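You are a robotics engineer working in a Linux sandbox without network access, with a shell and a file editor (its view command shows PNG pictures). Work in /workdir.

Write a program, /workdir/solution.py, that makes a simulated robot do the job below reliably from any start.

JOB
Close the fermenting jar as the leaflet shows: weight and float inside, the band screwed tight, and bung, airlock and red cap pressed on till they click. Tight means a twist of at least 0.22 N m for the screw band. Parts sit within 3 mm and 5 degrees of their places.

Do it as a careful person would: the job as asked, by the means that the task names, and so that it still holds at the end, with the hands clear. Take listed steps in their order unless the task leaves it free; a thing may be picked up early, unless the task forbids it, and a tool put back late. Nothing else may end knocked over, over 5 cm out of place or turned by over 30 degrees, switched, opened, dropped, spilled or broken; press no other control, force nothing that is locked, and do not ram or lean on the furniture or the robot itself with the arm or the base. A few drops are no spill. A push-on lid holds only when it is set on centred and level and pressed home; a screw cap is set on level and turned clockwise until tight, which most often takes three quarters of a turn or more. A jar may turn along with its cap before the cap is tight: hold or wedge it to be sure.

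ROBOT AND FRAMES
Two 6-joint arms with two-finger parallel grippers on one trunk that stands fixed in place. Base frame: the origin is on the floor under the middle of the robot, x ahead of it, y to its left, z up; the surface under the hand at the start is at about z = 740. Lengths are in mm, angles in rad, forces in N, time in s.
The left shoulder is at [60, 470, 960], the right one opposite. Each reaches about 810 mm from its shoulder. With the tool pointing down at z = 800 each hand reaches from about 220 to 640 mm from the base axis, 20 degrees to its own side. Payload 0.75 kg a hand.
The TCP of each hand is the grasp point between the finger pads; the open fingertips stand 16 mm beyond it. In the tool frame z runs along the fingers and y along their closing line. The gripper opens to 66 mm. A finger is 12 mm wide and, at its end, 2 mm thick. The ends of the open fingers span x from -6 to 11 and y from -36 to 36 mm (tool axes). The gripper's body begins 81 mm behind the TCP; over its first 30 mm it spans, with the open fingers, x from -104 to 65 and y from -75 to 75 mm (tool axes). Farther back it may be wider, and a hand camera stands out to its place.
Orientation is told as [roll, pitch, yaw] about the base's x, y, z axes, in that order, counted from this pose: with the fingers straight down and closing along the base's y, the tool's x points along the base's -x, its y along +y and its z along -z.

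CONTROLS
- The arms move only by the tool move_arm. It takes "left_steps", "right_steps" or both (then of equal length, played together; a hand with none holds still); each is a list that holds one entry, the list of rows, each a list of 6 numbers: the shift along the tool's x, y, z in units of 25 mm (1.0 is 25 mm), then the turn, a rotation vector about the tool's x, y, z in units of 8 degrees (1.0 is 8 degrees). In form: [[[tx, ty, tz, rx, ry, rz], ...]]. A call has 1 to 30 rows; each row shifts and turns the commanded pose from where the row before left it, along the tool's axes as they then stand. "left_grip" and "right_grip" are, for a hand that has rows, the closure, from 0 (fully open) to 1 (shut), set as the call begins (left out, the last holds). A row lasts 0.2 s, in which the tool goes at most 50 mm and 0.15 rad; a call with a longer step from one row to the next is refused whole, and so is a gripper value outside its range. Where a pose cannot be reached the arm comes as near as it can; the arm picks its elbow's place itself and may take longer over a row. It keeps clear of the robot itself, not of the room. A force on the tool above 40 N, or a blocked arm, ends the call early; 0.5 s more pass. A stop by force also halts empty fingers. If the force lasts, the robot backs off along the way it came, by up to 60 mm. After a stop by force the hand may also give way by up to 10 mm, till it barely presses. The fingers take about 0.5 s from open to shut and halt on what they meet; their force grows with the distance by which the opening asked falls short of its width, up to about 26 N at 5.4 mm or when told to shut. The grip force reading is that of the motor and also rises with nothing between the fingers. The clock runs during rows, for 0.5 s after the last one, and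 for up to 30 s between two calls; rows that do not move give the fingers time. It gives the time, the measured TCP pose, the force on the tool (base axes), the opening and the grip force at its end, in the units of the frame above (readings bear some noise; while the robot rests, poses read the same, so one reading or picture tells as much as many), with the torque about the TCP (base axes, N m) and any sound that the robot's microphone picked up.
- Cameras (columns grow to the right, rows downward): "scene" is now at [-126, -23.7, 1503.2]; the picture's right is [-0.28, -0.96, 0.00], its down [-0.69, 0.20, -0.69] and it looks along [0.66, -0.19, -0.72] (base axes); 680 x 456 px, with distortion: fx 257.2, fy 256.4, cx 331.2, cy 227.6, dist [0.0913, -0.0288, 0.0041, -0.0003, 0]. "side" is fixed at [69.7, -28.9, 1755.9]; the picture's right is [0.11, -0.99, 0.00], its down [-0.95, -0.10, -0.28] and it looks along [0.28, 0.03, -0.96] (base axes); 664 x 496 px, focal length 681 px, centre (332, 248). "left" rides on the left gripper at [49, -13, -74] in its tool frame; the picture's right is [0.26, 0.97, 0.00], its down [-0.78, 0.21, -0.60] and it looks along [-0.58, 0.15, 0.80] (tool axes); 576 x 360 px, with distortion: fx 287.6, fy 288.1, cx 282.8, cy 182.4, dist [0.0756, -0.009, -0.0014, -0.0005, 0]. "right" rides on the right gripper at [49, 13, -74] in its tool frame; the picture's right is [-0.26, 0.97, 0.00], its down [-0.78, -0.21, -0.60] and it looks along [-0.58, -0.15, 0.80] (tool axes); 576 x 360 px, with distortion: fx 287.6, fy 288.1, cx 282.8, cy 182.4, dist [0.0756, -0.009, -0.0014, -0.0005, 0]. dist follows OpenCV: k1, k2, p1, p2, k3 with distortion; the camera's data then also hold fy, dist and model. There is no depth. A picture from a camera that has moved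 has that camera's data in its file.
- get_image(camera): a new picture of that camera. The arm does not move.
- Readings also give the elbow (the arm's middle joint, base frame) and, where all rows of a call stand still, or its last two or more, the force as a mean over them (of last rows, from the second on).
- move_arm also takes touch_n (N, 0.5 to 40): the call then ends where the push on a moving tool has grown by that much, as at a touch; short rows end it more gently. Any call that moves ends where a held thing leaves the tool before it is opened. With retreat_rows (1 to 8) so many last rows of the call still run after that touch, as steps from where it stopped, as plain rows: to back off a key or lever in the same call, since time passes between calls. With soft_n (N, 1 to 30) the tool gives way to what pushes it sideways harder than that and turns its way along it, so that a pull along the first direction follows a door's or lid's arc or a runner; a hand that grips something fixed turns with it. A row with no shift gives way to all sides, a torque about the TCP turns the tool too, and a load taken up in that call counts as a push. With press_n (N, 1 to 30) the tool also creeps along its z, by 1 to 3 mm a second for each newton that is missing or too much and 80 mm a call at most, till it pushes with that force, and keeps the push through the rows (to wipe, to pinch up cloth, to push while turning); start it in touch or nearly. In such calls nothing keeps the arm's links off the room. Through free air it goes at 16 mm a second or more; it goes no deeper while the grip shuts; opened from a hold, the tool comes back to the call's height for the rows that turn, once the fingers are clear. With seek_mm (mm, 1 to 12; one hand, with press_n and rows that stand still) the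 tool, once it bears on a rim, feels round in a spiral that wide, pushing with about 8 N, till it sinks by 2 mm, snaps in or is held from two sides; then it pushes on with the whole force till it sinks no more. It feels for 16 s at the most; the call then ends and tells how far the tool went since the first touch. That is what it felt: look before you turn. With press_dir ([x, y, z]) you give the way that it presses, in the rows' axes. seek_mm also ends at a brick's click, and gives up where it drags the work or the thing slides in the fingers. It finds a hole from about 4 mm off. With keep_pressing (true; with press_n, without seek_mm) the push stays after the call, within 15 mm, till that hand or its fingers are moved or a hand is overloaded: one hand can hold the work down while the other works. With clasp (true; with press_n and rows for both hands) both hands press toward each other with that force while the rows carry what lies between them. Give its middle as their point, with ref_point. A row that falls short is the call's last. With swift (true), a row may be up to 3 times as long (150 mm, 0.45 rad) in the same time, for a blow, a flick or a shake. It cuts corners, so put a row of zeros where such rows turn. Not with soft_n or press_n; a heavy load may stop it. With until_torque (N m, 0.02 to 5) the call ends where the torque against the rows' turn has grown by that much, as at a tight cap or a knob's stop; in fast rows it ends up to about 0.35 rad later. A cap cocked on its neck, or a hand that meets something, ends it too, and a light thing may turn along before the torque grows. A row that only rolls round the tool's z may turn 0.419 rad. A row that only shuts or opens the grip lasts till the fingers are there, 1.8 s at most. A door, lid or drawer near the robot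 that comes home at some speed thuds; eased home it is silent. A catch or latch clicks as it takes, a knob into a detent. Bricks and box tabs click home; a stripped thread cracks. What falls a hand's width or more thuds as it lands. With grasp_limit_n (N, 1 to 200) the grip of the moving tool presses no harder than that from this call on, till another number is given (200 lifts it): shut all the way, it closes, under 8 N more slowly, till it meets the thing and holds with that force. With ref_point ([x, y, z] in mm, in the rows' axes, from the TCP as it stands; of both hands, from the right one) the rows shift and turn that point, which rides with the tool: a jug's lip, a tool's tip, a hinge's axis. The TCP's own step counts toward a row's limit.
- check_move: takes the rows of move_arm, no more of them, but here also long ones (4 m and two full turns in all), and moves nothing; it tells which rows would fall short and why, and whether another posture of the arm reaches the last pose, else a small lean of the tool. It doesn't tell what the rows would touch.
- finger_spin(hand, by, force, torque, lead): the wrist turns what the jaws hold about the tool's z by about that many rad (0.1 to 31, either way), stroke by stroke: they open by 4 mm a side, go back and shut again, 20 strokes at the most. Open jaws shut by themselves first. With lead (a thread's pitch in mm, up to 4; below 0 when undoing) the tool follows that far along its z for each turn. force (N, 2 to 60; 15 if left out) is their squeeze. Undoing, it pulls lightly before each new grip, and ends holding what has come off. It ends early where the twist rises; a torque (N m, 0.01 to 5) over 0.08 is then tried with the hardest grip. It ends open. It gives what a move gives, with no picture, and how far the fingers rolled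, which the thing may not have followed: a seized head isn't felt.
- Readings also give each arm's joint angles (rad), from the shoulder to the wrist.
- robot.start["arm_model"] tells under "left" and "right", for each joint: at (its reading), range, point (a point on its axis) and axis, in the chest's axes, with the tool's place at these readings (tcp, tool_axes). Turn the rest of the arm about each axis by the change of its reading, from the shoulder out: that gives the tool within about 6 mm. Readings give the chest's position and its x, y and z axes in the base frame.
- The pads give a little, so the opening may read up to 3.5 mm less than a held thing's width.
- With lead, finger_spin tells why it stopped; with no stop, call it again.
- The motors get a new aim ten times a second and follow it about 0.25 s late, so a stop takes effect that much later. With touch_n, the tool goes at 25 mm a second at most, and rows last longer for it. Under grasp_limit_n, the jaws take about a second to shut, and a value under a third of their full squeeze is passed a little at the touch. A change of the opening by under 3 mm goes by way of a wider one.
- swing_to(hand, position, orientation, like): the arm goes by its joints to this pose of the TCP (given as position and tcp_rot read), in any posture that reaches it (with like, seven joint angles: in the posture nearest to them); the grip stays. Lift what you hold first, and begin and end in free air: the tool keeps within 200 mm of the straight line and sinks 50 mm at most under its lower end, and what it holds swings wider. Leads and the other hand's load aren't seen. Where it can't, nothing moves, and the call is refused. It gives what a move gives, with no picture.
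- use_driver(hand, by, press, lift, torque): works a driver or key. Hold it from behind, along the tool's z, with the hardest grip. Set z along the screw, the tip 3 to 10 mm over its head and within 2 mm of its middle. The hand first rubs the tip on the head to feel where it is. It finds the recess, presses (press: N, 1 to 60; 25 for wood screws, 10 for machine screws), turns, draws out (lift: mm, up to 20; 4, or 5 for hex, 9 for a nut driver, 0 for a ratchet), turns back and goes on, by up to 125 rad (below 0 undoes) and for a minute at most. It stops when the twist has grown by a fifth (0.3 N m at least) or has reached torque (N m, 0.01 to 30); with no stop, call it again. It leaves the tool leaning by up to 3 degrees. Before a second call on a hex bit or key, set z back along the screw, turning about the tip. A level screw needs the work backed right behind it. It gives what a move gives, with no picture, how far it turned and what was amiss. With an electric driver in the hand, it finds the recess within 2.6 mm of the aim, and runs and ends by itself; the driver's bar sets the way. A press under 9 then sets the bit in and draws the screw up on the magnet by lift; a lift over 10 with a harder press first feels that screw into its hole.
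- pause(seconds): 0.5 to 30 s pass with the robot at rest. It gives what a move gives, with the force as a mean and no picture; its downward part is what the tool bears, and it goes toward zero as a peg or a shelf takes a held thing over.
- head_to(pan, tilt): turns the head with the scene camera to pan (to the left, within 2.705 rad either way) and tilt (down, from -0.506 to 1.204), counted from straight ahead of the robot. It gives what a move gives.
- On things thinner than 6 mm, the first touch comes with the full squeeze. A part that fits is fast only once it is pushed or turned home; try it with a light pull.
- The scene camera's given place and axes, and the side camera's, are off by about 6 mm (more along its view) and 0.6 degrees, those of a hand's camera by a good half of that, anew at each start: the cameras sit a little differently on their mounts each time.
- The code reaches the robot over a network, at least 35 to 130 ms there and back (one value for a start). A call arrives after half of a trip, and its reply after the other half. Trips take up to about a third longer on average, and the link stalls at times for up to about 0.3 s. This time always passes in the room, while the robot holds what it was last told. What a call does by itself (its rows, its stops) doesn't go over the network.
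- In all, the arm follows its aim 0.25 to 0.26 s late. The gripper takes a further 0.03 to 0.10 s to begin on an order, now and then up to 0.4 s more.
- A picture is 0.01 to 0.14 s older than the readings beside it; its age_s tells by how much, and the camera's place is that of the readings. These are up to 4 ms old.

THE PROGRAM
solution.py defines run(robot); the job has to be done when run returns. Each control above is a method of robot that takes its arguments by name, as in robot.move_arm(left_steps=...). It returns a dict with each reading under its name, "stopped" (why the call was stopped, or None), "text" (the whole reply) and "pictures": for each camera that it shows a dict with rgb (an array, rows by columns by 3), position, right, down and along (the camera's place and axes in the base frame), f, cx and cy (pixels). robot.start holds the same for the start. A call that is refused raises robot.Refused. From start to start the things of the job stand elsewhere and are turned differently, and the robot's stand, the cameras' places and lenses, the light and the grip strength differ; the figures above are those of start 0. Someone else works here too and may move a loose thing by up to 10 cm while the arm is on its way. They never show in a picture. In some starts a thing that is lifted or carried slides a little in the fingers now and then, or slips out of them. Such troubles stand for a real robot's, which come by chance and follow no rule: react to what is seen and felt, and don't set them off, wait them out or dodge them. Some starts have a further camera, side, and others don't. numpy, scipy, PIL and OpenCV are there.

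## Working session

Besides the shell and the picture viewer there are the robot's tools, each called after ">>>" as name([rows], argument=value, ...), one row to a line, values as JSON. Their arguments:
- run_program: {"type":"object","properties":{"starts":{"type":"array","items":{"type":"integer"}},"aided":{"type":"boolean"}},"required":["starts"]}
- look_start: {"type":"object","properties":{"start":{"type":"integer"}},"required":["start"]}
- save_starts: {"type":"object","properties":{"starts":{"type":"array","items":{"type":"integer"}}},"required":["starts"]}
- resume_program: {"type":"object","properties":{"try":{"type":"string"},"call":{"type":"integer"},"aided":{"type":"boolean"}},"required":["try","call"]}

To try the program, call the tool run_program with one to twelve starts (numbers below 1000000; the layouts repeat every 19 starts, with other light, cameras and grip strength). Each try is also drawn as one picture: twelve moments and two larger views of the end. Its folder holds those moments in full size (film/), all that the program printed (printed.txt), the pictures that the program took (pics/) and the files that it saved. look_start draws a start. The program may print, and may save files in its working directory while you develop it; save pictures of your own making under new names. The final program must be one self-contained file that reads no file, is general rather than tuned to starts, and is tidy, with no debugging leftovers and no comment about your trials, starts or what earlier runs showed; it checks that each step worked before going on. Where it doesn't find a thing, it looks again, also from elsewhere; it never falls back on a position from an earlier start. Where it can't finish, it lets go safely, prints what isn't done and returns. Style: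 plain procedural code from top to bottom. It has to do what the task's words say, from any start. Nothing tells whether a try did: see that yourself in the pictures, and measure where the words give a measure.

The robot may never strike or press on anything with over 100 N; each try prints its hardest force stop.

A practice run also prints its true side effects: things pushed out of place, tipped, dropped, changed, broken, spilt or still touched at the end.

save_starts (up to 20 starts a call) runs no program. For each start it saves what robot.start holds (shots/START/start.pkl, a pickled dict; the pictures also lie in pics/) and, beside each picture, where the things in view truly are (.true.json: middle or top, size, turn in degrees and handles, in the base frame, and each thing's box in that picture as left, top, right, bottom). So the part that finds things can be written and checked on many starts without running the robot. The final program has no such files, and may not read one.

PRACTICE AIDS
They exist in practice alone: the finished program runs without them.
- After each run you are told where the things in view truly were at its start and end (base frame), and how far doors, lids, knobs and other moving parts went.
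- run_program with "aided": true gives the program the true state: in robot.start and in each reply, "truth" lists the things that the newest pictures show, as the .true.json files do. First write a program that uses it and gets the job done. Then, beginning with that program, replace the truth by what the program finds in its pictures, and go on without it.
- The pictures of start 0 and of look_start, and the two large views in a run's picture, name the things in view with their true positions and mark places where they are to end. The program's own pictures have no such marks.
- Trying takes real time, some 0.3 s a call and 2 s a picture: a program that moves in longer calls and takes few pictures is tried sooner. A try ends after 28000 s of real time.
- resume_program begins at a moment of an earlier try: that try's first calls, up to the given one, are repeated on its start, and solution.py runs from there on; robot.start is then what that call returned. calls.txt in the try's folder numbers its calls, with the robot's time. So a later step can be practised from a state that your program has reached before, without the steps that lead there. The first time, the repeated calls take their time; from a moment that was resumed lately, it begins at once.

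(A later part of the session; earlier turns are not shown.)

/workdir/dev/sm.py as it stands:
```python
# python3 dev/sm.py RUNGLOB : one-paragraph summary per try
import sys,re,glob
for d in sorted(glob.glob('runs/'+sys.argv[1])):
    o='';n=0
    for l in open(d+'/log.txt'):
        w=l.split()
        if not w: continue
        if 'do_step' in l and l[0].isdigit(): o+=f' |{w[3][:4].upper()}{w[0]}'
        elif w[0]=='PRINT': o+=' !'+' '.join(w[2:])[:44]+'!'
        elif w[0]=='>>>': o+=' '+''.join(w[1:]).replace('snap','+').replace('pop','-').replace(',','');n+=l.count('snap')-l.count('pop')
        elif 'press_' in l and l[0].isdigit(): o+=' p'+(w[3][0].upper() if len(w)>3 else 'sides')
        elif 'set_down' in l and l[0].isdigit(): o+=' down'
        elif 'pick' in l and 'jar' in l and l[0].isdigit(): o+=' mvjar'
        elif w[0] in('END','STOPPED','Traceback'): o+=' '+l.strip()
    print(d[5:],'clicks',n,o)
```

>>> run_program(starts=[511,530,549,536,538,540,541,548,542,544,546,547], aided=true)

```text
start 511: the program ran to its end; ended at 771 s after 515 calls; force stops 0; side effects: none; picture: runs/053_start511/film.png
truly, at the start (base frame, mm): fermenting jar middle [408.0, 171.0, 807.0], turned -108.0 degrees; pickling weight middle [360.0, -33.0, 771.0], turned -101.0 degrees; airlock lid middle [438.0, -48.0, 767.0], turned -101.0 degrees; airlock float middle [344.0, -91.0, 779.0], turned -101.0 degrees; screw band middle [418.0, -131.0, 767.0], turned -101.0 degrees; rubber bung middle [439.0, 58.0, 752.0], turned -165.0 degrees; airlock middle [385.0, 45.0, 778.0], turned -65.0 degrees; airlock cap middle [328.0, -203.0, 764.0], turned -101.0 degrees; airlock parts board middle [383.0, -124.0, 749.0], turned -101.0 degrees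; fermenting jar leaflet middle [657.0, 163.0, 873.0], turned -92.0 degrees
truly, at the end (base frame, mm): fermenting jar middle [357.0, 143.0, 807.0], turned -120.0 degrees; pickling weight middle [357.0, 142.0, 852.0], turned -93.0 degrees; airlock lid middle [357.0, 143.0, 878.0], turned -100.0 degrees; airlock float middle [355.0, 144.0, 937.0], turned -85.0 degrees; screw band middle [357.0, 143.0, 871.0], turned 170.0 degrees; rubber bung middle [357.0, 143.0, 887.0], turned -72.0 degrees; airlock middle [357.0, 143.0, 925.0], turned -59.0 degrees; airlock cap middle [357.0, 143.0, 962.0], turned -81.0 degrees; airlock parts board middle [383.0, -124.0, 749.0], turned -101.0 degrees; shipping label middle [495.0, 770.0, 815.0], turned -90.0 degrees
Trouble: the weight is not where it should be

start 530: the program ran to its end; ended at 748 s after 485 calls; force stops 0; side effects: none; picture: runs/053_start530/film.png
truly, at the start (base frame, mm): fermenting jar middle [408.0, 171.0, 807.0], turned -108.0 degrees; pickling weight middle [360.0, -33.0, 771.0], turned -101.0 degrees; airlock lid middle [438.0, -48.0, 767.0], turned -101.0 degrees; airlock float middle [344.0, -91.0, 779.0], turned -101.0 degrees; screw band middle [418.0, -131.0, 767.0], turned -101.0 degrees; rubber bung middle [439.0, 58.0, 752.0], turned -165.0 degrees; airlock middle [385.0, 45.0, 778.0], turned -65.0 degrees; airlock cap middle [328.0, -203.0, 764.0], turned -101.0 degrees; airlock parts board middle [383.0, -124.0, 749.0], turned -101.0 degrees; fermenting jar leaflet middle [657.0, 163.0, 873.0], turned -92.0 degrees
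truly, at the end (base frame, mm): fermenting jar middle [364.0, 146.0, 807.0], turned -138.0 degrees; pickling weight middle [364.0, 146.0, 852.0], turned -111.0 degrees; airlock lid middle [364.0, 146.0, 878.0], turned -119.0 degrees; airlock float middle [363.0, 148.0, 937.0], turned -84.0 degrees; screw band middle [364.0, 146.0, 871.0], turned 151.0 degrees; rubber bung middle [364.0, 146.0, 887.0], turned -71.0 degrees; airlock middle [364.0, 146.0, 925.0], turned -59.0 degrees; airlock cap middle [364.0, 146.0, 962.0], turned -81.0 degrees; airlock parts board middle [383.0, -124.0, 749.0], turned -101.0 degrees; shipping label middle [495.0, 770.0, 815.0], turned -90.0 degrees
Trouble: the right arm was stopped on its way

start 549: the program ran to its end; ended at 692 s after 476 calls; force stops 0; side effects: none; picture: runs/053_start549/film.png
truly, at the start (base frame, mm): fermenting jar middle [408.0, 171.0, 807.0], turned -108.0 degrees; pickling weight middle [360.0, -33.0, 771.0], turned -101.0 degrees; airlock lid middle [438.0, -48.0, 767.0], turned -101.0 degrees; airlock float middle [344.0, -91.0, 779.0], turned -101.0 degrees; screw band middle [418.0, -131.0, 767.0], turned -101.0 degrees; rubber bung middle [439.0, 58.0, 752.0], turned -165.0 degrees; airlock middle [385.0, 45.0, 778.0], turned -65.0 degrees; airlock cap middle [328.0, -203.0, 764.0], turned -101.0 degrees; airlock parts board middle [383.0, -124.0, 749.0], turned -101.0 degrees; fermenting jar leaflet middle [657.0, 163.0, 873.0], turned -92.0 degrees
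truly, at the end (base frame, mm): fermenting jar middle [359.0, 144.0, 807.0], turned -123.0 degrees; pickling weight middle [359.0, 145.0, 852.0], turned -96.0 degrees; airlock lid middle [359.0, 144.0, 878.0], turned -102.0 degrees; airlock float middle [359.0, 143.0, 937.0], turned -86.0 degrees; screw band middle [359.0, 144.0, 871.0], turned 168.0 degrees; rubber bung middle [359.0, 144.0, 887.0], turned -72.0 degrees; airlock middle [359.0, 144.0, 925.0], turned -58.0 degrees; airlock cap middle [359.0, 144.0, 962.0], turned -81.0 degrees; airlock parts board middle [383.0, -124.0, 749.0], turned -101.0 degrees

start 536: the program ran to its end; ended at 657 s after 464 calls; force stops 0; side effects: none; picture: runs/053_start536/film.png
truly, at the start (base frame, mm): fermenting jar middle [337.0, 65.0, 807.0], turned 28.0 degrees; pickling weight middle [311.0, -224.0, 771.0], turned -82.0 degrees; airlock lid middle [390.0, -212.0, 767.0], turned -82.0 degrees; airlock float middle [314.0, -284.0, 779.0], turned -82.0 degrees; screw band middle [397.0, -297.0, 767.0], turned -82.0 degrees; rubber bung middle [482.0, -122.0, 752.0], turned -21.0 degrees; airlock middle [403.0, -34.0, 778.0], turned -53.0 degrees; airlock cap middle [335.0, -395.0, 764.0], turned -82.0 degrees; airlock parts board middle [362.0, -302.0, 749.0], turned -82.0 degrees; fermenting jar leaflet middle [704.0, 10.0, 873.0], turned -91.0 degrees
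truly, at the end (base frame, mm): fermenting jar middle [314.0, 42.0, 807.0], turned 14.0 degrees; pickling weight middle [314.0, 43.0, 852.0], turned -75.0 degrees; airlock lid middle [314.0, 42.0, 878.0], turned -66.0 degrees; airlock float middle [315.0, 42.0, 937.0], turned -53.0 degrees; screw band middle [314.0, 42.0, 871.0], turned -151.0 degrees; rubber bung middle [314.0, 42.0, 887.0], turned 1.0 degrees; airlock middle [314.0, 42.0, 925.0], turned -41.0 degrees; airlock cap middle [314.0, 43.0, 962.0], turned -36.0 degrees; airlock parts board middle [362.0, -302.0, 749.0], turned -82.0 degrees; shipping label middle [495.0, 620.0, 815.0], turned -90.0 degrees; label feeder middle [521.0, 620.0, 777.0], turned -90.0 degrees
Trouble: the float is not where it should be

start 538: the program ran to its end; ended at 673 s after 448 calls; force stops 0; side effects: none; picture: runs/053_start538/film.png
truly, at the start (base frame, mm): fermenting jar middle [432.0, 89.0, 807.0], turned 116.0 degrees; pickling weight middle [334.0, -116.0, 771.0], turned -101.0 degrees; airlock lid middle [413.0, -131.0, 767.0], turned -101.0 degrees; airlock float middle [318.0, -174.0, 779.0], turned -101.0 degrees; screw band middle [391.0, -214.0, 767.0], turned -101.0 degrees; rubber bung middle [359.0, -397.0, 752.0], turned -70.0 degrees; airlock middle [473.0, -23.0, 778.0], turned -92.0 degrees; airlock cap middle [301.0, -285.0, 764.0], turned -101.0 degrees; airlock parts board middle [357.0, -207.0, 749.0], turned -101.0 degrees; fermenting jar leaflet middle [630.0, 89.0, 873.0], turned -82.0 degrees
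truly, at the end (base frame, mm): fermenting jar middle [355.0, 38.0, 807.0], turned 86.0 degrees; pickling weight middle [355.0, 37.0, 852.0], turned -112.0 degrees; airlock lid middle [355.0, 38.0, 878.0], turned -115.0 degrees; airlock float middle [355.0, 39.0, 937.0], turned -96.0 degrees; screw band middle [355.0, 38.0, 871.0], turned 164.0 degrees; rubber bung middle [355.0, 38.0, 887.0], turned -8.0 degrees; airlock middle [355.0, 38.0, 925.0], turned -78.0 degrees; airlock cap middle [355.0, 38.0, 962.0], turned -79.0 degrees; shipping label middle [495.0, 670.0, 815.0], turned -90.0 degrees; airlock parts board middle [357.0, -207.0, 749.0], turned -101.0 degrees; label feeder middle [521.0, 670.0, 777.0], turned -90.0 degrees
Trouble: the float is not where it should be

start 540: the program ran to its end; ended at 715 s after 460 calls; force stops 0; side effects: none; picture: runs/053_start540/film.png
truly, at the start (base frame, mm): fermenting jar middle [403.0, 103.0, 807.0], turned 56.0 degrees; pickling weight middle [325.0, -20.0, 771.0], turned -91.0 degrees; airlock lid middle [404.0, -22.0, 767.0], turned -91.0 degrees; airlock float middle [318.0, -79.0, 779.0], turned -91.0 degrees; screw band middle [397.0, -106.0, 767.0], turned -91.0 degrees; rubber bung middle [508.0, -113.0, 752.0], turned -28.0 degrees; airlock middle [485.0, -299.0, 778.0], turned 49.0 degrees; airlock cap middle [320.0, -193.0, 764.0], turned -91.0 degrees; airlock parts board middle [362.0, -106.0, 749.0], turned -91.0 degrees; fermenting jar leaflet middle [711.0, 171.0, 873.0], turned -106.0 degrees
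truly, at the end (base frame, mm): fermenting jar middle [406.0, 103.0, 807.0], turned 45.0 degrees; pickling weight middle [406.0, 103.0, 852.0], turned -86.0 degrees; airlock lid middle [407.0, 103.0, 878.0], turned -92.0 degrees; airlock float middle [405.0, 105.0, 937.0], turned -69.0 degrees; screw band middle [406.0, 103.0, 871.0], turned 173.0 degrees; rubber bung middle [407.0, 103.0, 887.0], turned -7.0 degrees; airlock middle [407.0, 103.0, 925.0], turned 87.0 degrees; airlock cap middle [406.0, 103.0, 962.0], turned -79.0 degrees; shipping label middle [545.0, 720.0, 815.0], turned -90.0 degrees; airlock parts board middle [362.0, -106.0, 749.0], turned -91.0 degrees
Trouble: the lid is not where it should be

start 541: the program ran to its end; ended at 678 s after 468 calls; force stops 0; side effects: none; picture: runs/053_start541/film.png
truly, at the start (base frame, mm): fermenting jar middle [357.0, 11.0, 807.0], turned -113.0 degrees; pickling weight middle [390.0, -125.0, 771.0], turned -90.0 degrees; airlock lid middle [470.0, -125.0, 767.0], turned -90.0 degrees; airlock float middle [385.0, -185.0, 779.0], turned -90.0 degrees; screw band middle [465.0, -210.0, 767.0], turned -90.0 degrees; rubber bung middle [390.0, -235.0, 758.0], turned -90.0 degrees; airlock middle [293.0, -260.0, 778.0], turned 119.0 degrees; airlock cap middle [390.0, -298.0, 764.0], turned -90.0 degrees; airlock parts board middle [430.0, -210.0, 749.0], turned -90.0 degrees; fermenting jar leaflet middle [752.0, 81.0, 873.0], turned -104.0 degrees
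truly, at the end (base frame, mm): fermenting jar middle [365.0, 38.0, 807.0], turned -121.0 degrees; pickling weight middle [367.0, 39.0, 852.0], turned -87.0 degrees; airlock lid middle [366.0, 38.0, 878.0], turned -82.0 degrees; airlock float middle [367.0, 38.0, 937.0], turned -73.0 degrees; screw band middle [365.0, 38.0, 871.0], turned -174.0 degrees; rubber bung middle [366.0, 38.0, 887.0], turned -68.0 degrees; airlock middle [366.0, 38.0, 925.0], turned 136.0 degrees; airlock cap middle [366.0, 38.0, 962.0], turned -57.0 degrees; airlock parts board middle [430.0, -210.0, 749.0], turned -90.0 degrees; shipping label middle [545.0, 670.0, 815.0], turned -90.0 degrees; label feeder middle [571.0, 670.0, 777.0], turned -90.0 degrees
Trouble: the cap is not where it should be

start 548: the program ran to its end; ended at 644 s after 428 calls; force stops 0; side effects: none; picture: runs/053_start548/film.png
truly, at the start (base frame, mm): fermenting jar middle [495.0, 36.0, 807.0], turned -127.0 degrees; pickling weight middle [290.0, -18.0, 771.0], turned -90.0 degrees; airlock lid middle [370.0, -18.0, 767.0], turned -90.0 degrees; airlock float middle [284.0, -78.0, 779.0], turned -90.0 degrees; screw band middle [364.0, -103.0, 767.0], turned -90.0 degrees; rubber bung middle [479.0, -71.0, 752.0], turned 22.0 degrees; airlock middle [360.0, -388.0, 778.0], turned -85.0 degrees; airlock cap middle [289.0, -191.0, 764.0], turned -90.0 degrees; airlock parts board middle [329.0, -103.0, 749.0], turned -90.0 degrees; fermenting jar leaflet middle [700.0, 206.0, 873.0], turned -77.0 degrees
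truly, at the end (base frame, mm): fermenting jar middle [281.0, 80.0, 807.0], turned -152.0 degrees; pickling weight middle [280.0, 79.0, 852.0], turned -95.0 degrees; airlock lid middle [281.0, 80.0, 878.0], turned -88.0 degrees; airlock float middle [281.0, 79.0, 937.0], turned -82.0 degrees; screw band middle [281.0, 80.0, 871.0], turned 162.0 degrees; rubber bung middle [281.0, 80.0, 887.0], turned 47.0 degrees; airlock middle [281.0, 80.0, 925.0], turned -33.0 degrees; airlock cap middle [281.0, 80.0, 962.0], turned -72.0 degrees; shipping label middle [495.0, 720.0, 815.0], turned -90.0 degrees; airlock parts board middle [329.0, -103.0, 749.0], turned -90.0 degrees; label feeder middle [521.0, 720.0, 777.0], turned -90.0 degrees

start 542: the program ran to its end; ended at 710 s after 468 calls; force stops 0; side effects: none; picture: runs/053_start542/film.png
truly, at the start (base frame, mm): fermenting jar middle [479.0, 200.0, 807.0], turned -86.0 degrees; pickling weight middle [303.0, -17.0, 771.0], turned -88.0 degrees; airlock lid middle [383.0, -14.0, 767.0], turned -88.0 degrees; airlock float middle [300.0, -77.0, 779.0], turned -88.0 degrees; screw band middle [381.0, -100.0, 767.0], turned -88.0 degrees; rubber bung middle [512.0, -67.0, 752.0], turned -26.0 degrees; airlock middle [518.0, -174.0, 778.0], turned 176.0 degrees; airlock cap middle [309.0, -190.0, 764.0], turned -88.0 degrees; airlock parts board middle [346.0, -101.0, 749.0], turned -88.0 degrees; fermenting jar leaflet middle [698.0, 256.0, 873.0], turned -78.0 degrees
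truly, at the end (base frame, mm): fermenting jar middle [411.0, 96.0, 807.0], turned -138.0 degrees; pickling weight middle [412.0, 96.0, 852.0], turned -108.0 degrees; airlock lid middle [411.0, 96.0, 878.0], turned -122.0 degrees; airlock float middle [410.0, 96.0, 937.0], turned -67.0 degrees; screw band middle [411.0, 96.0, 871.0], turned 151.0 degrees; rubber bung middle [411.0, 96.0, 887.0], turned -9.0 degrees; airlock middle [411.0, 96.0, 925.0], turned -160.0 degrees; airlock cap middle [411.0, 96.0, 962.0], turned -66.0 degrees; shipping label middle [495.0, 770.0, 815.0], turned -90.0 degrees

start 544: the program ran to its end; ended at 625 s after 439 calls; force stops 0; side effects: none; picture: runs/053_start544/film.png
truly, at the start (base frame, mm): fermenting jar middle [440.0, 88.0, 807.0], turned 105.0 degrees; pickling weight middle [306.0, -82.0, 771.0], turned -79.0 degrees; airlock lid middle [384.0, -66.0, 767.0], turned -79.0 degrees; airlock float middle [313.0, -142.0, 779.0], turned -79.0 degrees; screw band middle [396.0, -151.0, 767.0], turned -79.0 degrees; rubber bung middle [559.0, -95.0, 752.0], turned 96.0 degrees; airlock middle [569.0, -13.0, 778.0], turned -79.0 degrees; airlock cap middle [340.0, -252.0, 764.0], turned -79.0 degrees; airlock parts board middle [362.0, -158.0, 749.0], turned -79.0 degrees
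truly, at the end (base frame, mm): fermenting jar middle [397.0, 56.0, 807.0], turned 92.0 degrees; pickling weight middle [397.0, 56.0, 852.0], turned -69.0 degrees; airlock lid middle [397.0, 56.0, 878.0], turned -80.0 degrees; airlock float middle [397.0, 56.0, 937.0], turned -61.0 degrees; screw band middle [397.0, 56.0, 871.0], turned -168.0 degrees; rubber bung middle [397.0, 56.0, 887.0], turned 117.0 degrees; airlock middle [397.0, 56.0, 925.0], turned -63.0 degrees; airlock cap middle [398.0, 55.0, 962.0], turned -59.0 degrees; airlock parts board middle [362.0, -158.0, 749.0], turned -79.0 degrees; shipping label middle [545.0, 720.0, 815.0], turned -90.0 degrees

start 546: the program ran to its end; ended at 642 s after 455 calls; force stops 0; side effects: none; picture: runs/053_start546/film.png
truly, at the start (base frame, mm): fermenting jar middle [377.0, 96.0, 807.0], turned 91.0 degrees; pickling weight middle [335.0, -113.0, 771.0], turned -90.0 degrees; airlock lid middle [415.0, -114.0, 767.0], turned -90.0 degrees; airlock float middle [330.0, -173.0, 779.0], turned -90.0 degrees; screw band middle [410.0, -199.0, 767.0], turned -90.0 degrees; rubber bung middle [551.0, -110.0, 752.0], turned 107.0 degrees; airlock middle [455.0, 47.0, 778.0], turned -80.0 degrees; airlock cap middle [334.0, -286.0, 764.0], turned -90.0 degrees; airlock parts board middle [375.0, -199.0, 749.0], turned -90.0 degrees
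truly, at the end (base frame, mm): fermenting jar middle [332.0, 94.0, 807.0], turned 78.0 degrees; pickling weight middle [332.0, 96.0, 852.0], turned -88.0 degrees; airlock lid middle [332.0, 94.0, 878.0], turned -80.0 degrees; airlock float middle [331.0, 95.0, 937.0], turned -69.0 degrees; screw band middle [332.0, 94.0, 871.0], turned 178.0 degrees; rubber bung middle [332.0, 94.0, 887.0], turned 133.0 degrees; airlock middle [332.0, 94.0, 925.0], turned -68.0 degrees; airlock cap middle [332.0, 95.0, 962.0], turned -60.0 degrees; airlock parts board middle [375.0, -199.0, 749.0], turned -90.0 degrees; shipping label middle [545.0, 720.0, 815.0], turned -90.0 degrees

start 547: the program ran to its end; ended at 693 s after 484 calls; force stops 0; side effects: none; picture: runs/053_start547/film.png
truly, at the start (base frame, mm): fermenting jar middle [415.0, 114.0, 807.0], turned 130.0 degrees; pickling weight middle [288.0, -57.0, 771.0], turned -88.0 degrees; airlock lid middle [367.0, -54.0, 767.0], turned -88.0 degrees; airlock float middle [285.0, -117.0, 779.0], turned -88.0 degrees; screw band middle [366.0, -139.0, 767.0], turned -88.0 degrees; rubber bung middle [316.0, 175.0, 752.0], turned 69.0 degrees; airlock middle [523.0, -109.0, 778.0], turned -57.0 degrees; airlock cap middle [295.0, -230.0, 764.0], turned -88.0 degrees; airlock parts board middle [331.0, -140.0, 749.0], turned -88.0 degrees; fermenting jar leaflet middle [669.0, 217.0, 873.0], turned -96.0 degrees
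truly, at the end (base frame, mm): fermenting jar middle [402.0, 87.0, 807.0], turned 119.0 degrees; pickling weight middle [401.0, 87.0, 852.0], turned -75.0 degrees; airlock lid middle [402.0, 87.0, 878.0], turned -89.0 degrees; airlock float middle [403.0, 85.0, 937.0], turned -67.0 degrees; screw band middle [402.0, 87.0, 871.0], turned -176.0 degrees; rubber bung middle [402.0, 87.0, 887.0], turned 68.0 degrees; airlock middle [402.0, 87.0, 925.0], turned -37.0 degrees; airlock cap middle [403.0, 87.0, 962.0], turned -75.0 degrees; shipping label middle [495.0, 720.0, 815.0], turned -90.0 degrees; airlock parts board middle [331.0, -140.0, 749.0], turned -88.0 degrees; label feeder middle [521.0, 720.0, 777.0], turned -90.0 degrees
```

```bash
cd /workdir && cp -r src src_053 && wc -l src/* && python3 dev/sm.py '053*' | head -150
```

```text
  105 src/10_head.py
  234 src/20_arm.py
  135 src/30_see.py
  131 src/40_calib.py
  237 src/50_parts.py
  197 src/60_plan.py
  141 src/70_look.py
  393 src/80_work.py
   68 src/90_run.py
 1641 total
053_start511 clicks 3  |CALI0 |JAR'52 mvjar |WEIG94 !the weight is not where it should be! |WEIG117 |LID176 |BAND228 |SCRE287 |BUNG401 down pB + |AIRL518 pA + |FLOA622 |CAP669 pC + END 771 real 1192
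053_start530 clicks 3  |CALI0 |JAR'52 mvjar |WEIG92 |LID146 |BAND195 |SCRE256 |BUNG370 down pB + |AIRL495 pA + |FLOA600 |CAP659 !the right arm was stopped on its way! |CAP675 pC + END 748 real 1085
053_start536 clicks 3  |CALI0 |JAR'49 mvjar |WEIG91 |LID161 |BAND201 |SCRE243 |BUNG352 pB + |AIRL418 pA + |FLOA509 !the float is not where it should be! |FLOA535 |CAP586 pC + END 657 real 1080
053_start538 clicks 3  |CALI0 |JAR'52 mvjar |WEIG100 |LID146 |BAND185 |SCRE231 |BUNG354 pB + |AIRL434 pA + |FLOA524 !the float is not where it should be! |FLOA550 |CAP603 pC + END 673 real 1019
053_start540 clicks 3  |CALI0 |JAR'54 |WEIG54 |LID117 !the lid is not where it should be! |LID143 |BAND192 |SCRE253 |BUNG371 pB + |AIRL442 pA + |FLOA525 |CAP576 - psides + pC + END 714 real 1082
053_start541 clicks 3  |CALI0 |JAR'51 mvjar |WEIG97 |LID151 |BAND197 |SCRE242 |BUNG354 pB + |AIRL436 pA + |FLOA532 |CAP582 !the cap is not where it should be! |CAP613 pC + END 678 real 1018
053_start542 clicks 3  |CALI0 |JAR'53 mvjar |WEIG99 |LID153 |BAND209 |SCRE273 |BUNG404 pB + |AIRL488 pA + |FLOA578 |CAP628 pC + END 710 real 1063
053_start544 clicks 3  |CALI0 |JAR'51 mvjar |WEIG93 |LID142 |BAND187 |SCRE237 |BUNG348 pB + |AIRL421 pA + |FLOA497 |CAP551 pC + END 624 real 965
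053_start546 clicks 3  |CALI0 |JAR'50 mvjar |WEIG92 |LID144 |BAND181 |SCRE220 |BUNG334 pB + |AIRL409 pA + |FLOA519 |CAP573 pC + END 642 real 976
053_start547 clicks 3  |CALI0 |JAR'51 mvjar |WEIG100 |LID151 |BAND198 |SCRE254 |BUNG370 pB + |AIRL434 pA + |FLOA536 |CAP588 - psides + pC + END 693 real 1045
053_start548 clicks 3  |CALI0 |JAR'54 mvjar |WEIG97 |LID154 |BAND190 |SCRE240 |BUNG355 pB + |AIRL433 pA + |FLOA517 |CAP568 pC + END 644 real 1047
053_start549 clicks 3  |CALI0 |JAR'51 mvjar |WEIG90 |LID152 |BAND196 |SCRE258 |BUNG366 down pB + |AIRL486 pA + |FLOA573 |CAP623 pC + END 692 real 1108
```

```bash
cd /workdir && cat src/10_head.py src/20_arm.py
```

```text
"""Close the fermenting jar: weight, lid, screw band, bung, airlock, float and red cap.

Lengths are in mm and angles in rad. Both arms are first calibrated on the parts board. One hand
then fits each part while the camera of the other hand watches from the side.
"""
import cv2
import numpy as np
from scipy.optimize import least_squares
from scipy.spatial.transform import Rotation

TABLE_Z = 740.0
BOARD = np.array([250.0, 160.0, 18.0])
UP = np.array([0.0, 0.0, 1.0])

SIDE = {"left": -1.0, "right": 1.0}
OTHER = {"left": "right", "right": "left"}
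SHOULDER = {hand: np.array([60.0, -470.0 * side, 960.0]) for hand, side in SIDE.items()}
UPPER_ARM, FOREARM, WRIST, KINK = 305.9, 300.0, 199.8, 0.196
DOWN = np.diag([-1.0, 1.0, -1.0])
FLANGE = np.array([[0.0, 0.0, 1.0], [0.0, 1.0, 0.0], [-1.0, 0.0, 0.0]])
TIP = np.array([4.6, 0.0, 16.0])
ON_AXIS = np.array([0.0, 0.0, 16.0])
HEEL = np.array([8.5, 0.0, 16.0])
FULL_OPENING = 66.0
# With the wrist bent less than this, the readings tell the tool's place badly.
STRAIGHT_WRIST = 0.18
STIFFNESS = np.array([60.0, 265.0, 250.0, 90.0, 270.0, 10.0]) * 1000
# How far a motor's aim leads its joint while the joint falls (first row) or rises (second row).
# The shoulder's lead also grows with how far upper arm, forearm and hand are stretched out.
LEAD = np.array([[-2.5, -2.4, -14.0, 0.0, -7.0, 0.0], [3.0, 8.5, -1.0, 0.0, 1.0, 0.0]]) / 1000
SAG = np.outer([1.0, 0.42], [24.0, 16.0, 8.0]) / 1000
LEAD_RANGE = np.array([12.0, 14.0, 20.0, 0.0, 16.0, 0.0]) / 1000
LEARNING = np.array([0.6, 0.55, 0.6, 0.0, 0.4, 0.0])

# The four corners of a fingertip and of the finger 40 mm back, y counted outward from its pad.
FINGER = np.array([[[9.54, 1.71, 16], [9.54, -0.05, 16], [-0.29, -0.05, 16], [-0.29, 1.71, 16]],
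                   [[17.39, 19.52, -24], [17.39, 3.98, -24], [-14.77, 3.98, -24], [-14.77, 19.52, -24]]])

# Every part is round. Its profile runs through (radius, height), outward along the bottom first.
PROFILE = {
    "jar": [(0, 4.7), (30, 4.7), (31.2, 6), (31.2, 98.2), (0, 98.2)],
    "weight": [(0, 0), (23.2, 0), (23.2, 7.7), (21.3, 10), (6.9, 10), (6.9, 24), (5.5, 25.5), (0, 25.5)],
    "lid": [(7.5, 0), (24.3, 0.2), (24.3, 5.8), (28.5, 5.8), (28.5, 8.8), (11.8, 8.8), (11.8, 17.6), (7.5, 17.2)],
    "band": [(29.5, 0), (31.7, 0), (31.7, 16.5), (30.3, 18), (23.4, 18), (23.4, 16), (29.5, 16)],
    "bung": [(4.7, 0), (5.7, 0), (7.2, 3.5), (7.2, 12), (11.6, 12), (11.6, 24), (4.7, 24)],
    "airlock": [(0, 0), (3, 0), (4, 2.5), (4, 12), (7, 12), (7, 24.5), (16, 26), (16, 76), (0, 76)],
    "float": [(0, 0), (11.9, 0), (11.9, 39), (10, 41), (0, 41)],
    "cap": [(0, 0), (18.6, 0), (18.6, 12), (0, 12)],
}
COLOUR = {"jar": "orange", "weight": "blue", "lid": "white", "band": "yellow", "bung": "black",
          "airlock": "pale blue", "float": "yellow", "cap": "red"}
# These are known by the border of their colour alone, amplified so many times.
GLASSY = {"jar": 60, "airlock": 160}
EDGE_DOUBT = 3.0
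JAR_RADIUS, JAR_HEIGHT, STEM = 35.0, 135.0, 12.0
JAR_WEIGHT = 4.5

ORDER = ("weight", "lid", "band", "bung", "airlock", "float", "cap")
STEPS = ("calibration", "jar's place", *ORDER[:3], "screwing", *ORDER[3:])
TRIES = 8
# What each part sits on, how high its foot then is over that one's foot, how much higher it
# first touches, and how far it may lie to the side and tilt when it is seated.
SEAT = {"weight": ("jar", 99, 36, 2.0, 0.02), "lid": ("jar", 129, 6, 0.2, 0.005),
        "band": ("lid", -2, 11, 0.2, 0.005), "bung": ("lid", 6, 12, 0.4, 0.01),
        "airlock": ("bung", 12, 12, 0.4, 0.02), "float": ("airlock", 29, 47, 1.5, 0.03),
        "cap": ("airlock", 69, 7, 1.5, 0.03)}
THREAD_TRAVEL = 5.0
# The band counts as snug and as tight when it takes so many N m more than while it ran freely.
SNUG, TIGHT = 0.1, 0.28
# How high over its seat a part is let go. The float drops the last bit, where the fingers cannot follow.
RELEASE = {"weight": 2.0, "lid": 0.5, "band": 0.5, "bung": 3.0, "airlock": 4.0, "float": 20.0, "cap": 1.5}
# The parts that click, and the opening with which the fingertips press on their tops.
CLICKING = {"bung": 14.0, "airlock": 28.5, "cap": 4.0}
SLENDER = ("bung", "airlock", "float")
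# Held so lightly, a part can right itself between the fingers.
LIGHT_SQUEEZE = 6
# Height of the fingertips over the part's foot, width when held, opening on the way in, squeeze.
GRASP = {"jar": (119, 58.5, 66, 200), "weight": (18, 13.5, 21, 200), "lid": (13, 22, 40, 200),
         "band": (7, 62, 66, 200), "bung": (16, 23, 40, 200), "airlock": (38, 31, 50, 20),
         "float": (33, 23, 40, 200), "cap": (5.5, 36.5, 54, 200)}
# The tool's leans, the best first. With the weight the fingers have to enter the jar's neck.
LEANS = (0.5, 0.6, 0.4, 0.7, 0.3, 0.8, 0.2, 0.9)
STEEP_LEANS = (0.25, 0.15, 0.35, 0.45)
TOPPLED_LEANS = (0.2, 0.4, 0.6, -0.6, 0.5, -0.5, 0.0, 0.7, -0.7, -0.3)
FLATTEST_LEAN = 1.15
PLUMB_ROLLS = (0.0, 0.4, -0.4, 0.8, -0.8, 1.2, -1.2, 1.6, -1.6)
# Points of the gripper's body, in tool axes.
HAND = np.array([(x, y, z) for x in (-104, -62, -20, 22, 65) for y in (-75, -38, 0, 38, 75) for z in (-81, -111)]
                + [(50, y, z) for y in (-35, 35) for z in (-150, -200)])

# Where to look for a lost thing: from its last place, and from the board's middle.
NEARBY = ((0, 0), (-80, 0), (50, 80), (50, -80))
ALL_OVER = ((50, 200), (50, -50), (100, 350), (150, 50), (50, -220), (-80, 150), (-80, -100))
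GRID_STEP = 4.0
GRID = np.dstack(np.meshgrid(np.arange(180, 700, GRID_STEP), np.arange(-540, 420, GRID_STEP), indexing="ij"))

link = {}
arms = {}
board = {}
things = {}
lost = []
done = []
missed_grasps = []


# ---------------------------------------------------------------- geometry

def unit(vector):
    return vector / np.maximum(np.linalg.norm(vector, axis=-1, keepdims=True), 1e-9)


def turn(vector):
    return Rotation.from_rotvec(vector).as_matrix()


def about(axis, angle):
    """Rotation about the x (0), y (1) or z (2) axis."""
    i, j = (axis + 1) % 3, (axis + 2) % 3
    matrix = np.eye(3)
    matrix[i, i] = matrix[j, j] = np.cos(angle)
    matrix[j, i], matrix[i, j] = np.sin(angle), -np.sin(angle)
    return matrix


def apart(a, b):
    """Horizontal distance."""
    return np.linalg.norm(np.asarray(a)[..., :2] - np.asarray(b)[..., :2], axis=-1)


def at_height(point, z):
    return np.array([point[0], point[1], z])


def forward(hand, q):
    """Place and axes of the tool for six joint angles."""
    side = SIDE[hand]
    axes = about(2, side * q[0]) @ about(1, q[1])
    place = SHOULDER[hand] + axes @ about(1, KINK)[:, 2] * UPPER_ARM
    axes = axes @ about(1, q[2] - np.pi / 2)
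    place = place + axes[:, 0] * FOREARM
    axes = axes @ about(0, side * q[3]) @ about(1, q[4]) @ about(0, side * q[5])
    return place + axes[:, 0] * WRIST, axes @ FLANGE


def inverse(hand, point, lean, roll=0.0, ref=TIP):
    """Joint angles that put the tool's point ref there, the tool leaning away from the shoulder."""
    lever = about(1, -lean) @ DOWN @ about(2, roll) @ (ref + WRIST * UP)
    away = point - SHOULDER[hand]
    out = np.sqrt(max(away[0] ** 2 + away[1] ** 2 - lever[1] ** 2, 1.0))
    azimuth = np.arctan2(away[1], away[0]) - np.arctan2(lever[1], out)
    r, h = out - lever[0], away[2] - lever[2]
    cosine = (r * r + h * h - UPPER_ARM ** 2 - FOREARM ** 2) / (2 * UPPER_ARM * FOREARM)
    bend = np.arccos(np.clip(cosine, -1, 1))
    lift = np.arctan2(r, h) - np.arctan2(FOREARM * np.sin(bend), UPPER_ARM + FOREARM * np.cos(bend))
    return np.array([SIDE[hand] * azimuth, lift - KINK, bend + KINK, 0.0,
                     np.pi - lean - lift - bend, SIDE[hand] * roll])


def reaches(hand, point, lean, roll=0.0, ref=TIP, bend=0.5):
    """Whether the arm gets there with its elbow still bent that much."""
    q = inverse(hand, point, lean, roll, ref)
    return bend + KINK < q[2] < 2.9 and -1.0 < q[1] < 1.15 and -1.7 < q[4] < 2.1


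# ---------------------------------------------------------------- moving the arms

def call(control, **arguments):
    """Use a control of the robot; keep its readings, and count the clicks and pops that it heard."""
    reply = getattr(link["robot"], control)(**arguments)
    if "left_position" in reply:
        link["reply"] = reply
    heard = reply.get("heard") or ""
    link["clicks"] += heard.count("snap")
    link["pops"] += heard.count("pop")
    link["bung in doubt"] |= "pop" in heard
    return reply


def sounds():
    return link["clicks"] + link["pops"]


def reading(hand, name):
    return np.array(link["reply"][f"{hand}_{name}"], float)


def joints(hand):
    """The joint readings, refined by the finer reading of the tool's place."""
    q = np.delete(reading(hand, "joint angles"), 2)
    miss = reading(hand, "position") - forward(hand, q)[0]
    return q + np.linalg.pinv(levers(hand, q, np.zeros(3)), rcond=0.05) @ miss


def levers(hand, q, ref):
    """How far the tool's point ref moves for each rad of each joint."""
    poses = [forward(hand, q + step) for step in np.eye(7, 6, -1) * 1e-5]
    points = np.array([place + axes @ ref for place, axes in poses])
    return (points[1:] - points[0]).T / 1e-5


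def pose(hand):
    return forward(hand, joints(hand) + arms[hand]["offset"])


def where(hand, ref=TIP):
    place, axes = pose(hand)
    return place + axes @ ref


def attitude(hand):
    """Lean and roll of the tool."""
    q = joints(hand) + arms[hand]["offset"]
    axes = about(2, -SIDE[hand] * q[0]) @ forward(hand, q)[1]
    return np.arctan2(axes[0, 2], -axes[2, 2]), np.arctan2(axes[1, 0], axes[1, 1])


def planar(hand, point, ref):
    """Joint angles at which waist, shoulder and wrist alone have brought the tool's point ref there."""
    q, offset = joints(hand), arms[hand]["offset"]
    q[[3, 5]] = arms[hand]["aim"][[3, 5]]
    for _ in range(3):
        place, axes = forward(hand, q + offset)
        q[[0, 1, 4]] += np.linalg.solve(levers(hand, q + offset, ref)[:, [0, 1, 4]], point - place - axes @ ref)
    return q


def held(hand):
    return arms[hand]["load"] and arms[hand]["load"]["name"]


def aim_for(hand, q, sense=0.0, push=0.0):
    """The motors' aim for joints that fall (sense -1), rest or rise (1) while the tool pushes down with so many N."""
    lead = LEAD + arms[hand]["lead"]
    lead[:, 1] -= SAG @ np.sin(np.cumsum([q[1] + KINK, q[2] - KINK, q[4]]))
    strain = (JAR_WEIGHT * (held(hand) == "jar") - push) * levers(hand, q, ON_AXIS)[2] / STIFFNESS
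    return q + (1 - sense) / 2 * lead[0] + (1 + sense) / 2 * lead[1] + strain


def swing(hand, q):
    """Go by the joints. This also tells where the motors aim."""
    aim = aim_for(hand, q)
    place, axes = forward(hand, aim)
    call("swing_to", hand=hand, position=place.tolist(), like=np.insert(aim, 2, 0.0).tolist(),
         orientation=Rotation.from_matrix(axes @ DOWN).as_euler("xyz").tolist())
    arms[hand]["aim"] = aim


def rest(hand):
    """Set the motors' aim anew, to where the arm stands."""
    arms[hand]["lead"] *= 0
    swing(hand, joints(hand))


def halt(hand):
    """Give up a move that was cut short."""
    rest(hand)
    check_hold(hand)
    raise RuntimeError(f"the {hand} arm was stopped on its way")


def play(hand, aims, opening=None, **options):
    """Send a series of joint aims as rows."""
    arm = arms[hand]
    rows = []
    for aim in aims:
        row = row_between(hand, arm["aim"], aim)
        count = 2 + int(max(np.linalg.norm(row[:3]) / 1.8, np.linalg.norm(row[3:])))
        series = np.linspace(arm["aim"], aim, count)
        rows += [row_between(hand, *pair) for pair in zip(series, series[1:])]
        arm["aim"] = aim
    if opening is not None:
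        options[f"{hand}_grip"] = float(np.clip(1 - opening / FULL_OPENING, 0, 1))
    for first in range(0, len(rows), 30):
        if call("move_arm", **{f"{hand}_steps": [rows[first:first + 30]]}, **options)["stopped"]:
            halt(hand)


def row_between(hand, first, second):
    (start, axes), (end, turned) = forward(hand, first), forward(hand, second)
    spin = Rotation.from_matrix(axes.T @ turned).as_rotvec()
    return np.r_[(end - start) @ axes / 25, np.degrees(spin) / 8].tolist()


def drive(hand, path, ref=TIP, learn=True, **options):
    """Follow a joint path, each motor leading by its friction, and end with the motors at ease.
    In free air, what the joints then miss corrects their leads."""
    steps = np.diff(path, axis=0)
    senses = np.sign(steps) * (np.abs(steps) > 1e-5)
    aims = [aim_for(hand, q, sense) for q, sense in zip(path, [senses[0], *senses])]
    if np.abs(steps[0]).max() < 0.015:
        del aims[0]
    play(hand, aims + [aims[-1], aim_for(hand, path[-1])], **options)
    if learn and np.abs(path[-1] - joints(hand))[[0, 1, 2, 4]].max() > 0.06:
        halt(hand)
    if learn and held(hand) != "jar":
        miss = path[-1] - planar(hand, where(hand, ref), ref)
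        shares = 0.75 + np.outer([-0.25, 0.25], senses[-1])
        arms[hand]["lead"] = np.clip(arms[hand]["lead"] + LEARNING * shares * miss, -LEAD_RANGE, LEAD_RANGE)


def move(hand, point, lean, roll=0.0, ref=TIP, step=25.0, **options):
    """Bring the tool's point ref there in a straight line. A wrist that has been straight needs time to settle."""
    if not reaches(hand, point, lean, roll, ref, bend=0.2):
        raise RuntimeError(f"the {hand} arm cannot reach {np.round(point)}")
    start, end = np.r_[where(hand, ref), attitude(hand)], np.r_[point, lean, roll]
    count = 2 + int(np.linalg.norm((end - start) / [step, step, step, 0.08, 0.12]))
    path = np.array([inverse(hand, s[:3], s[3], s[4], ref) for s in np.linspace(start, end, count)])
    drive(hand, path - arms[hand]["offset"], ref, **options)
    if np.abs(path[:, 4]).min() < STRAIGHT_WRIST:
        call("pause", seconds=1.0)


def nudge(hand, shift, ref=TIP, **options):
    """A small shift by the waist, shoulder and wrist; the elbow, which sticks, stays as it is."""
    start, end = (planar(hand, where(hand, ref) + each, ref) for each in (0.0, shift))
    effect = np.abs(end - start) * np.linalg.norm(levers(hand, start, ref), axis=0)
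    drive(hand, [start, np.where(effect > [0.3, 0.5, 0, 0, 0.3, 0], end, start)], ref, **options)


def settle(hand, point, ref=TIP, within=0.5):
    """Nudge the tool's point ref until it is there. Tells whether it got there."""
    for _ in range(8):
        miss = point - where(hand, ref)
        if np.hypot(*miss[:2]) < within and abs(miss[2]) < 2 * within:
            return True
        nudge(hand, miss, ref)
    return False


def grip(hand, opening, force=200):
    """Set the opening of the fingers; gives the width at which they stand."""
    play(hand, [arms[hand]["aim"]] * (5 if force > 8 else 9), opening=opening, grasp_limit_n=force)
    return float(reading(hand, "grip_width"))


def park_place(hand):
    return np.array([330.0, -430.0 * SIDE[hand], 1040.0])
```

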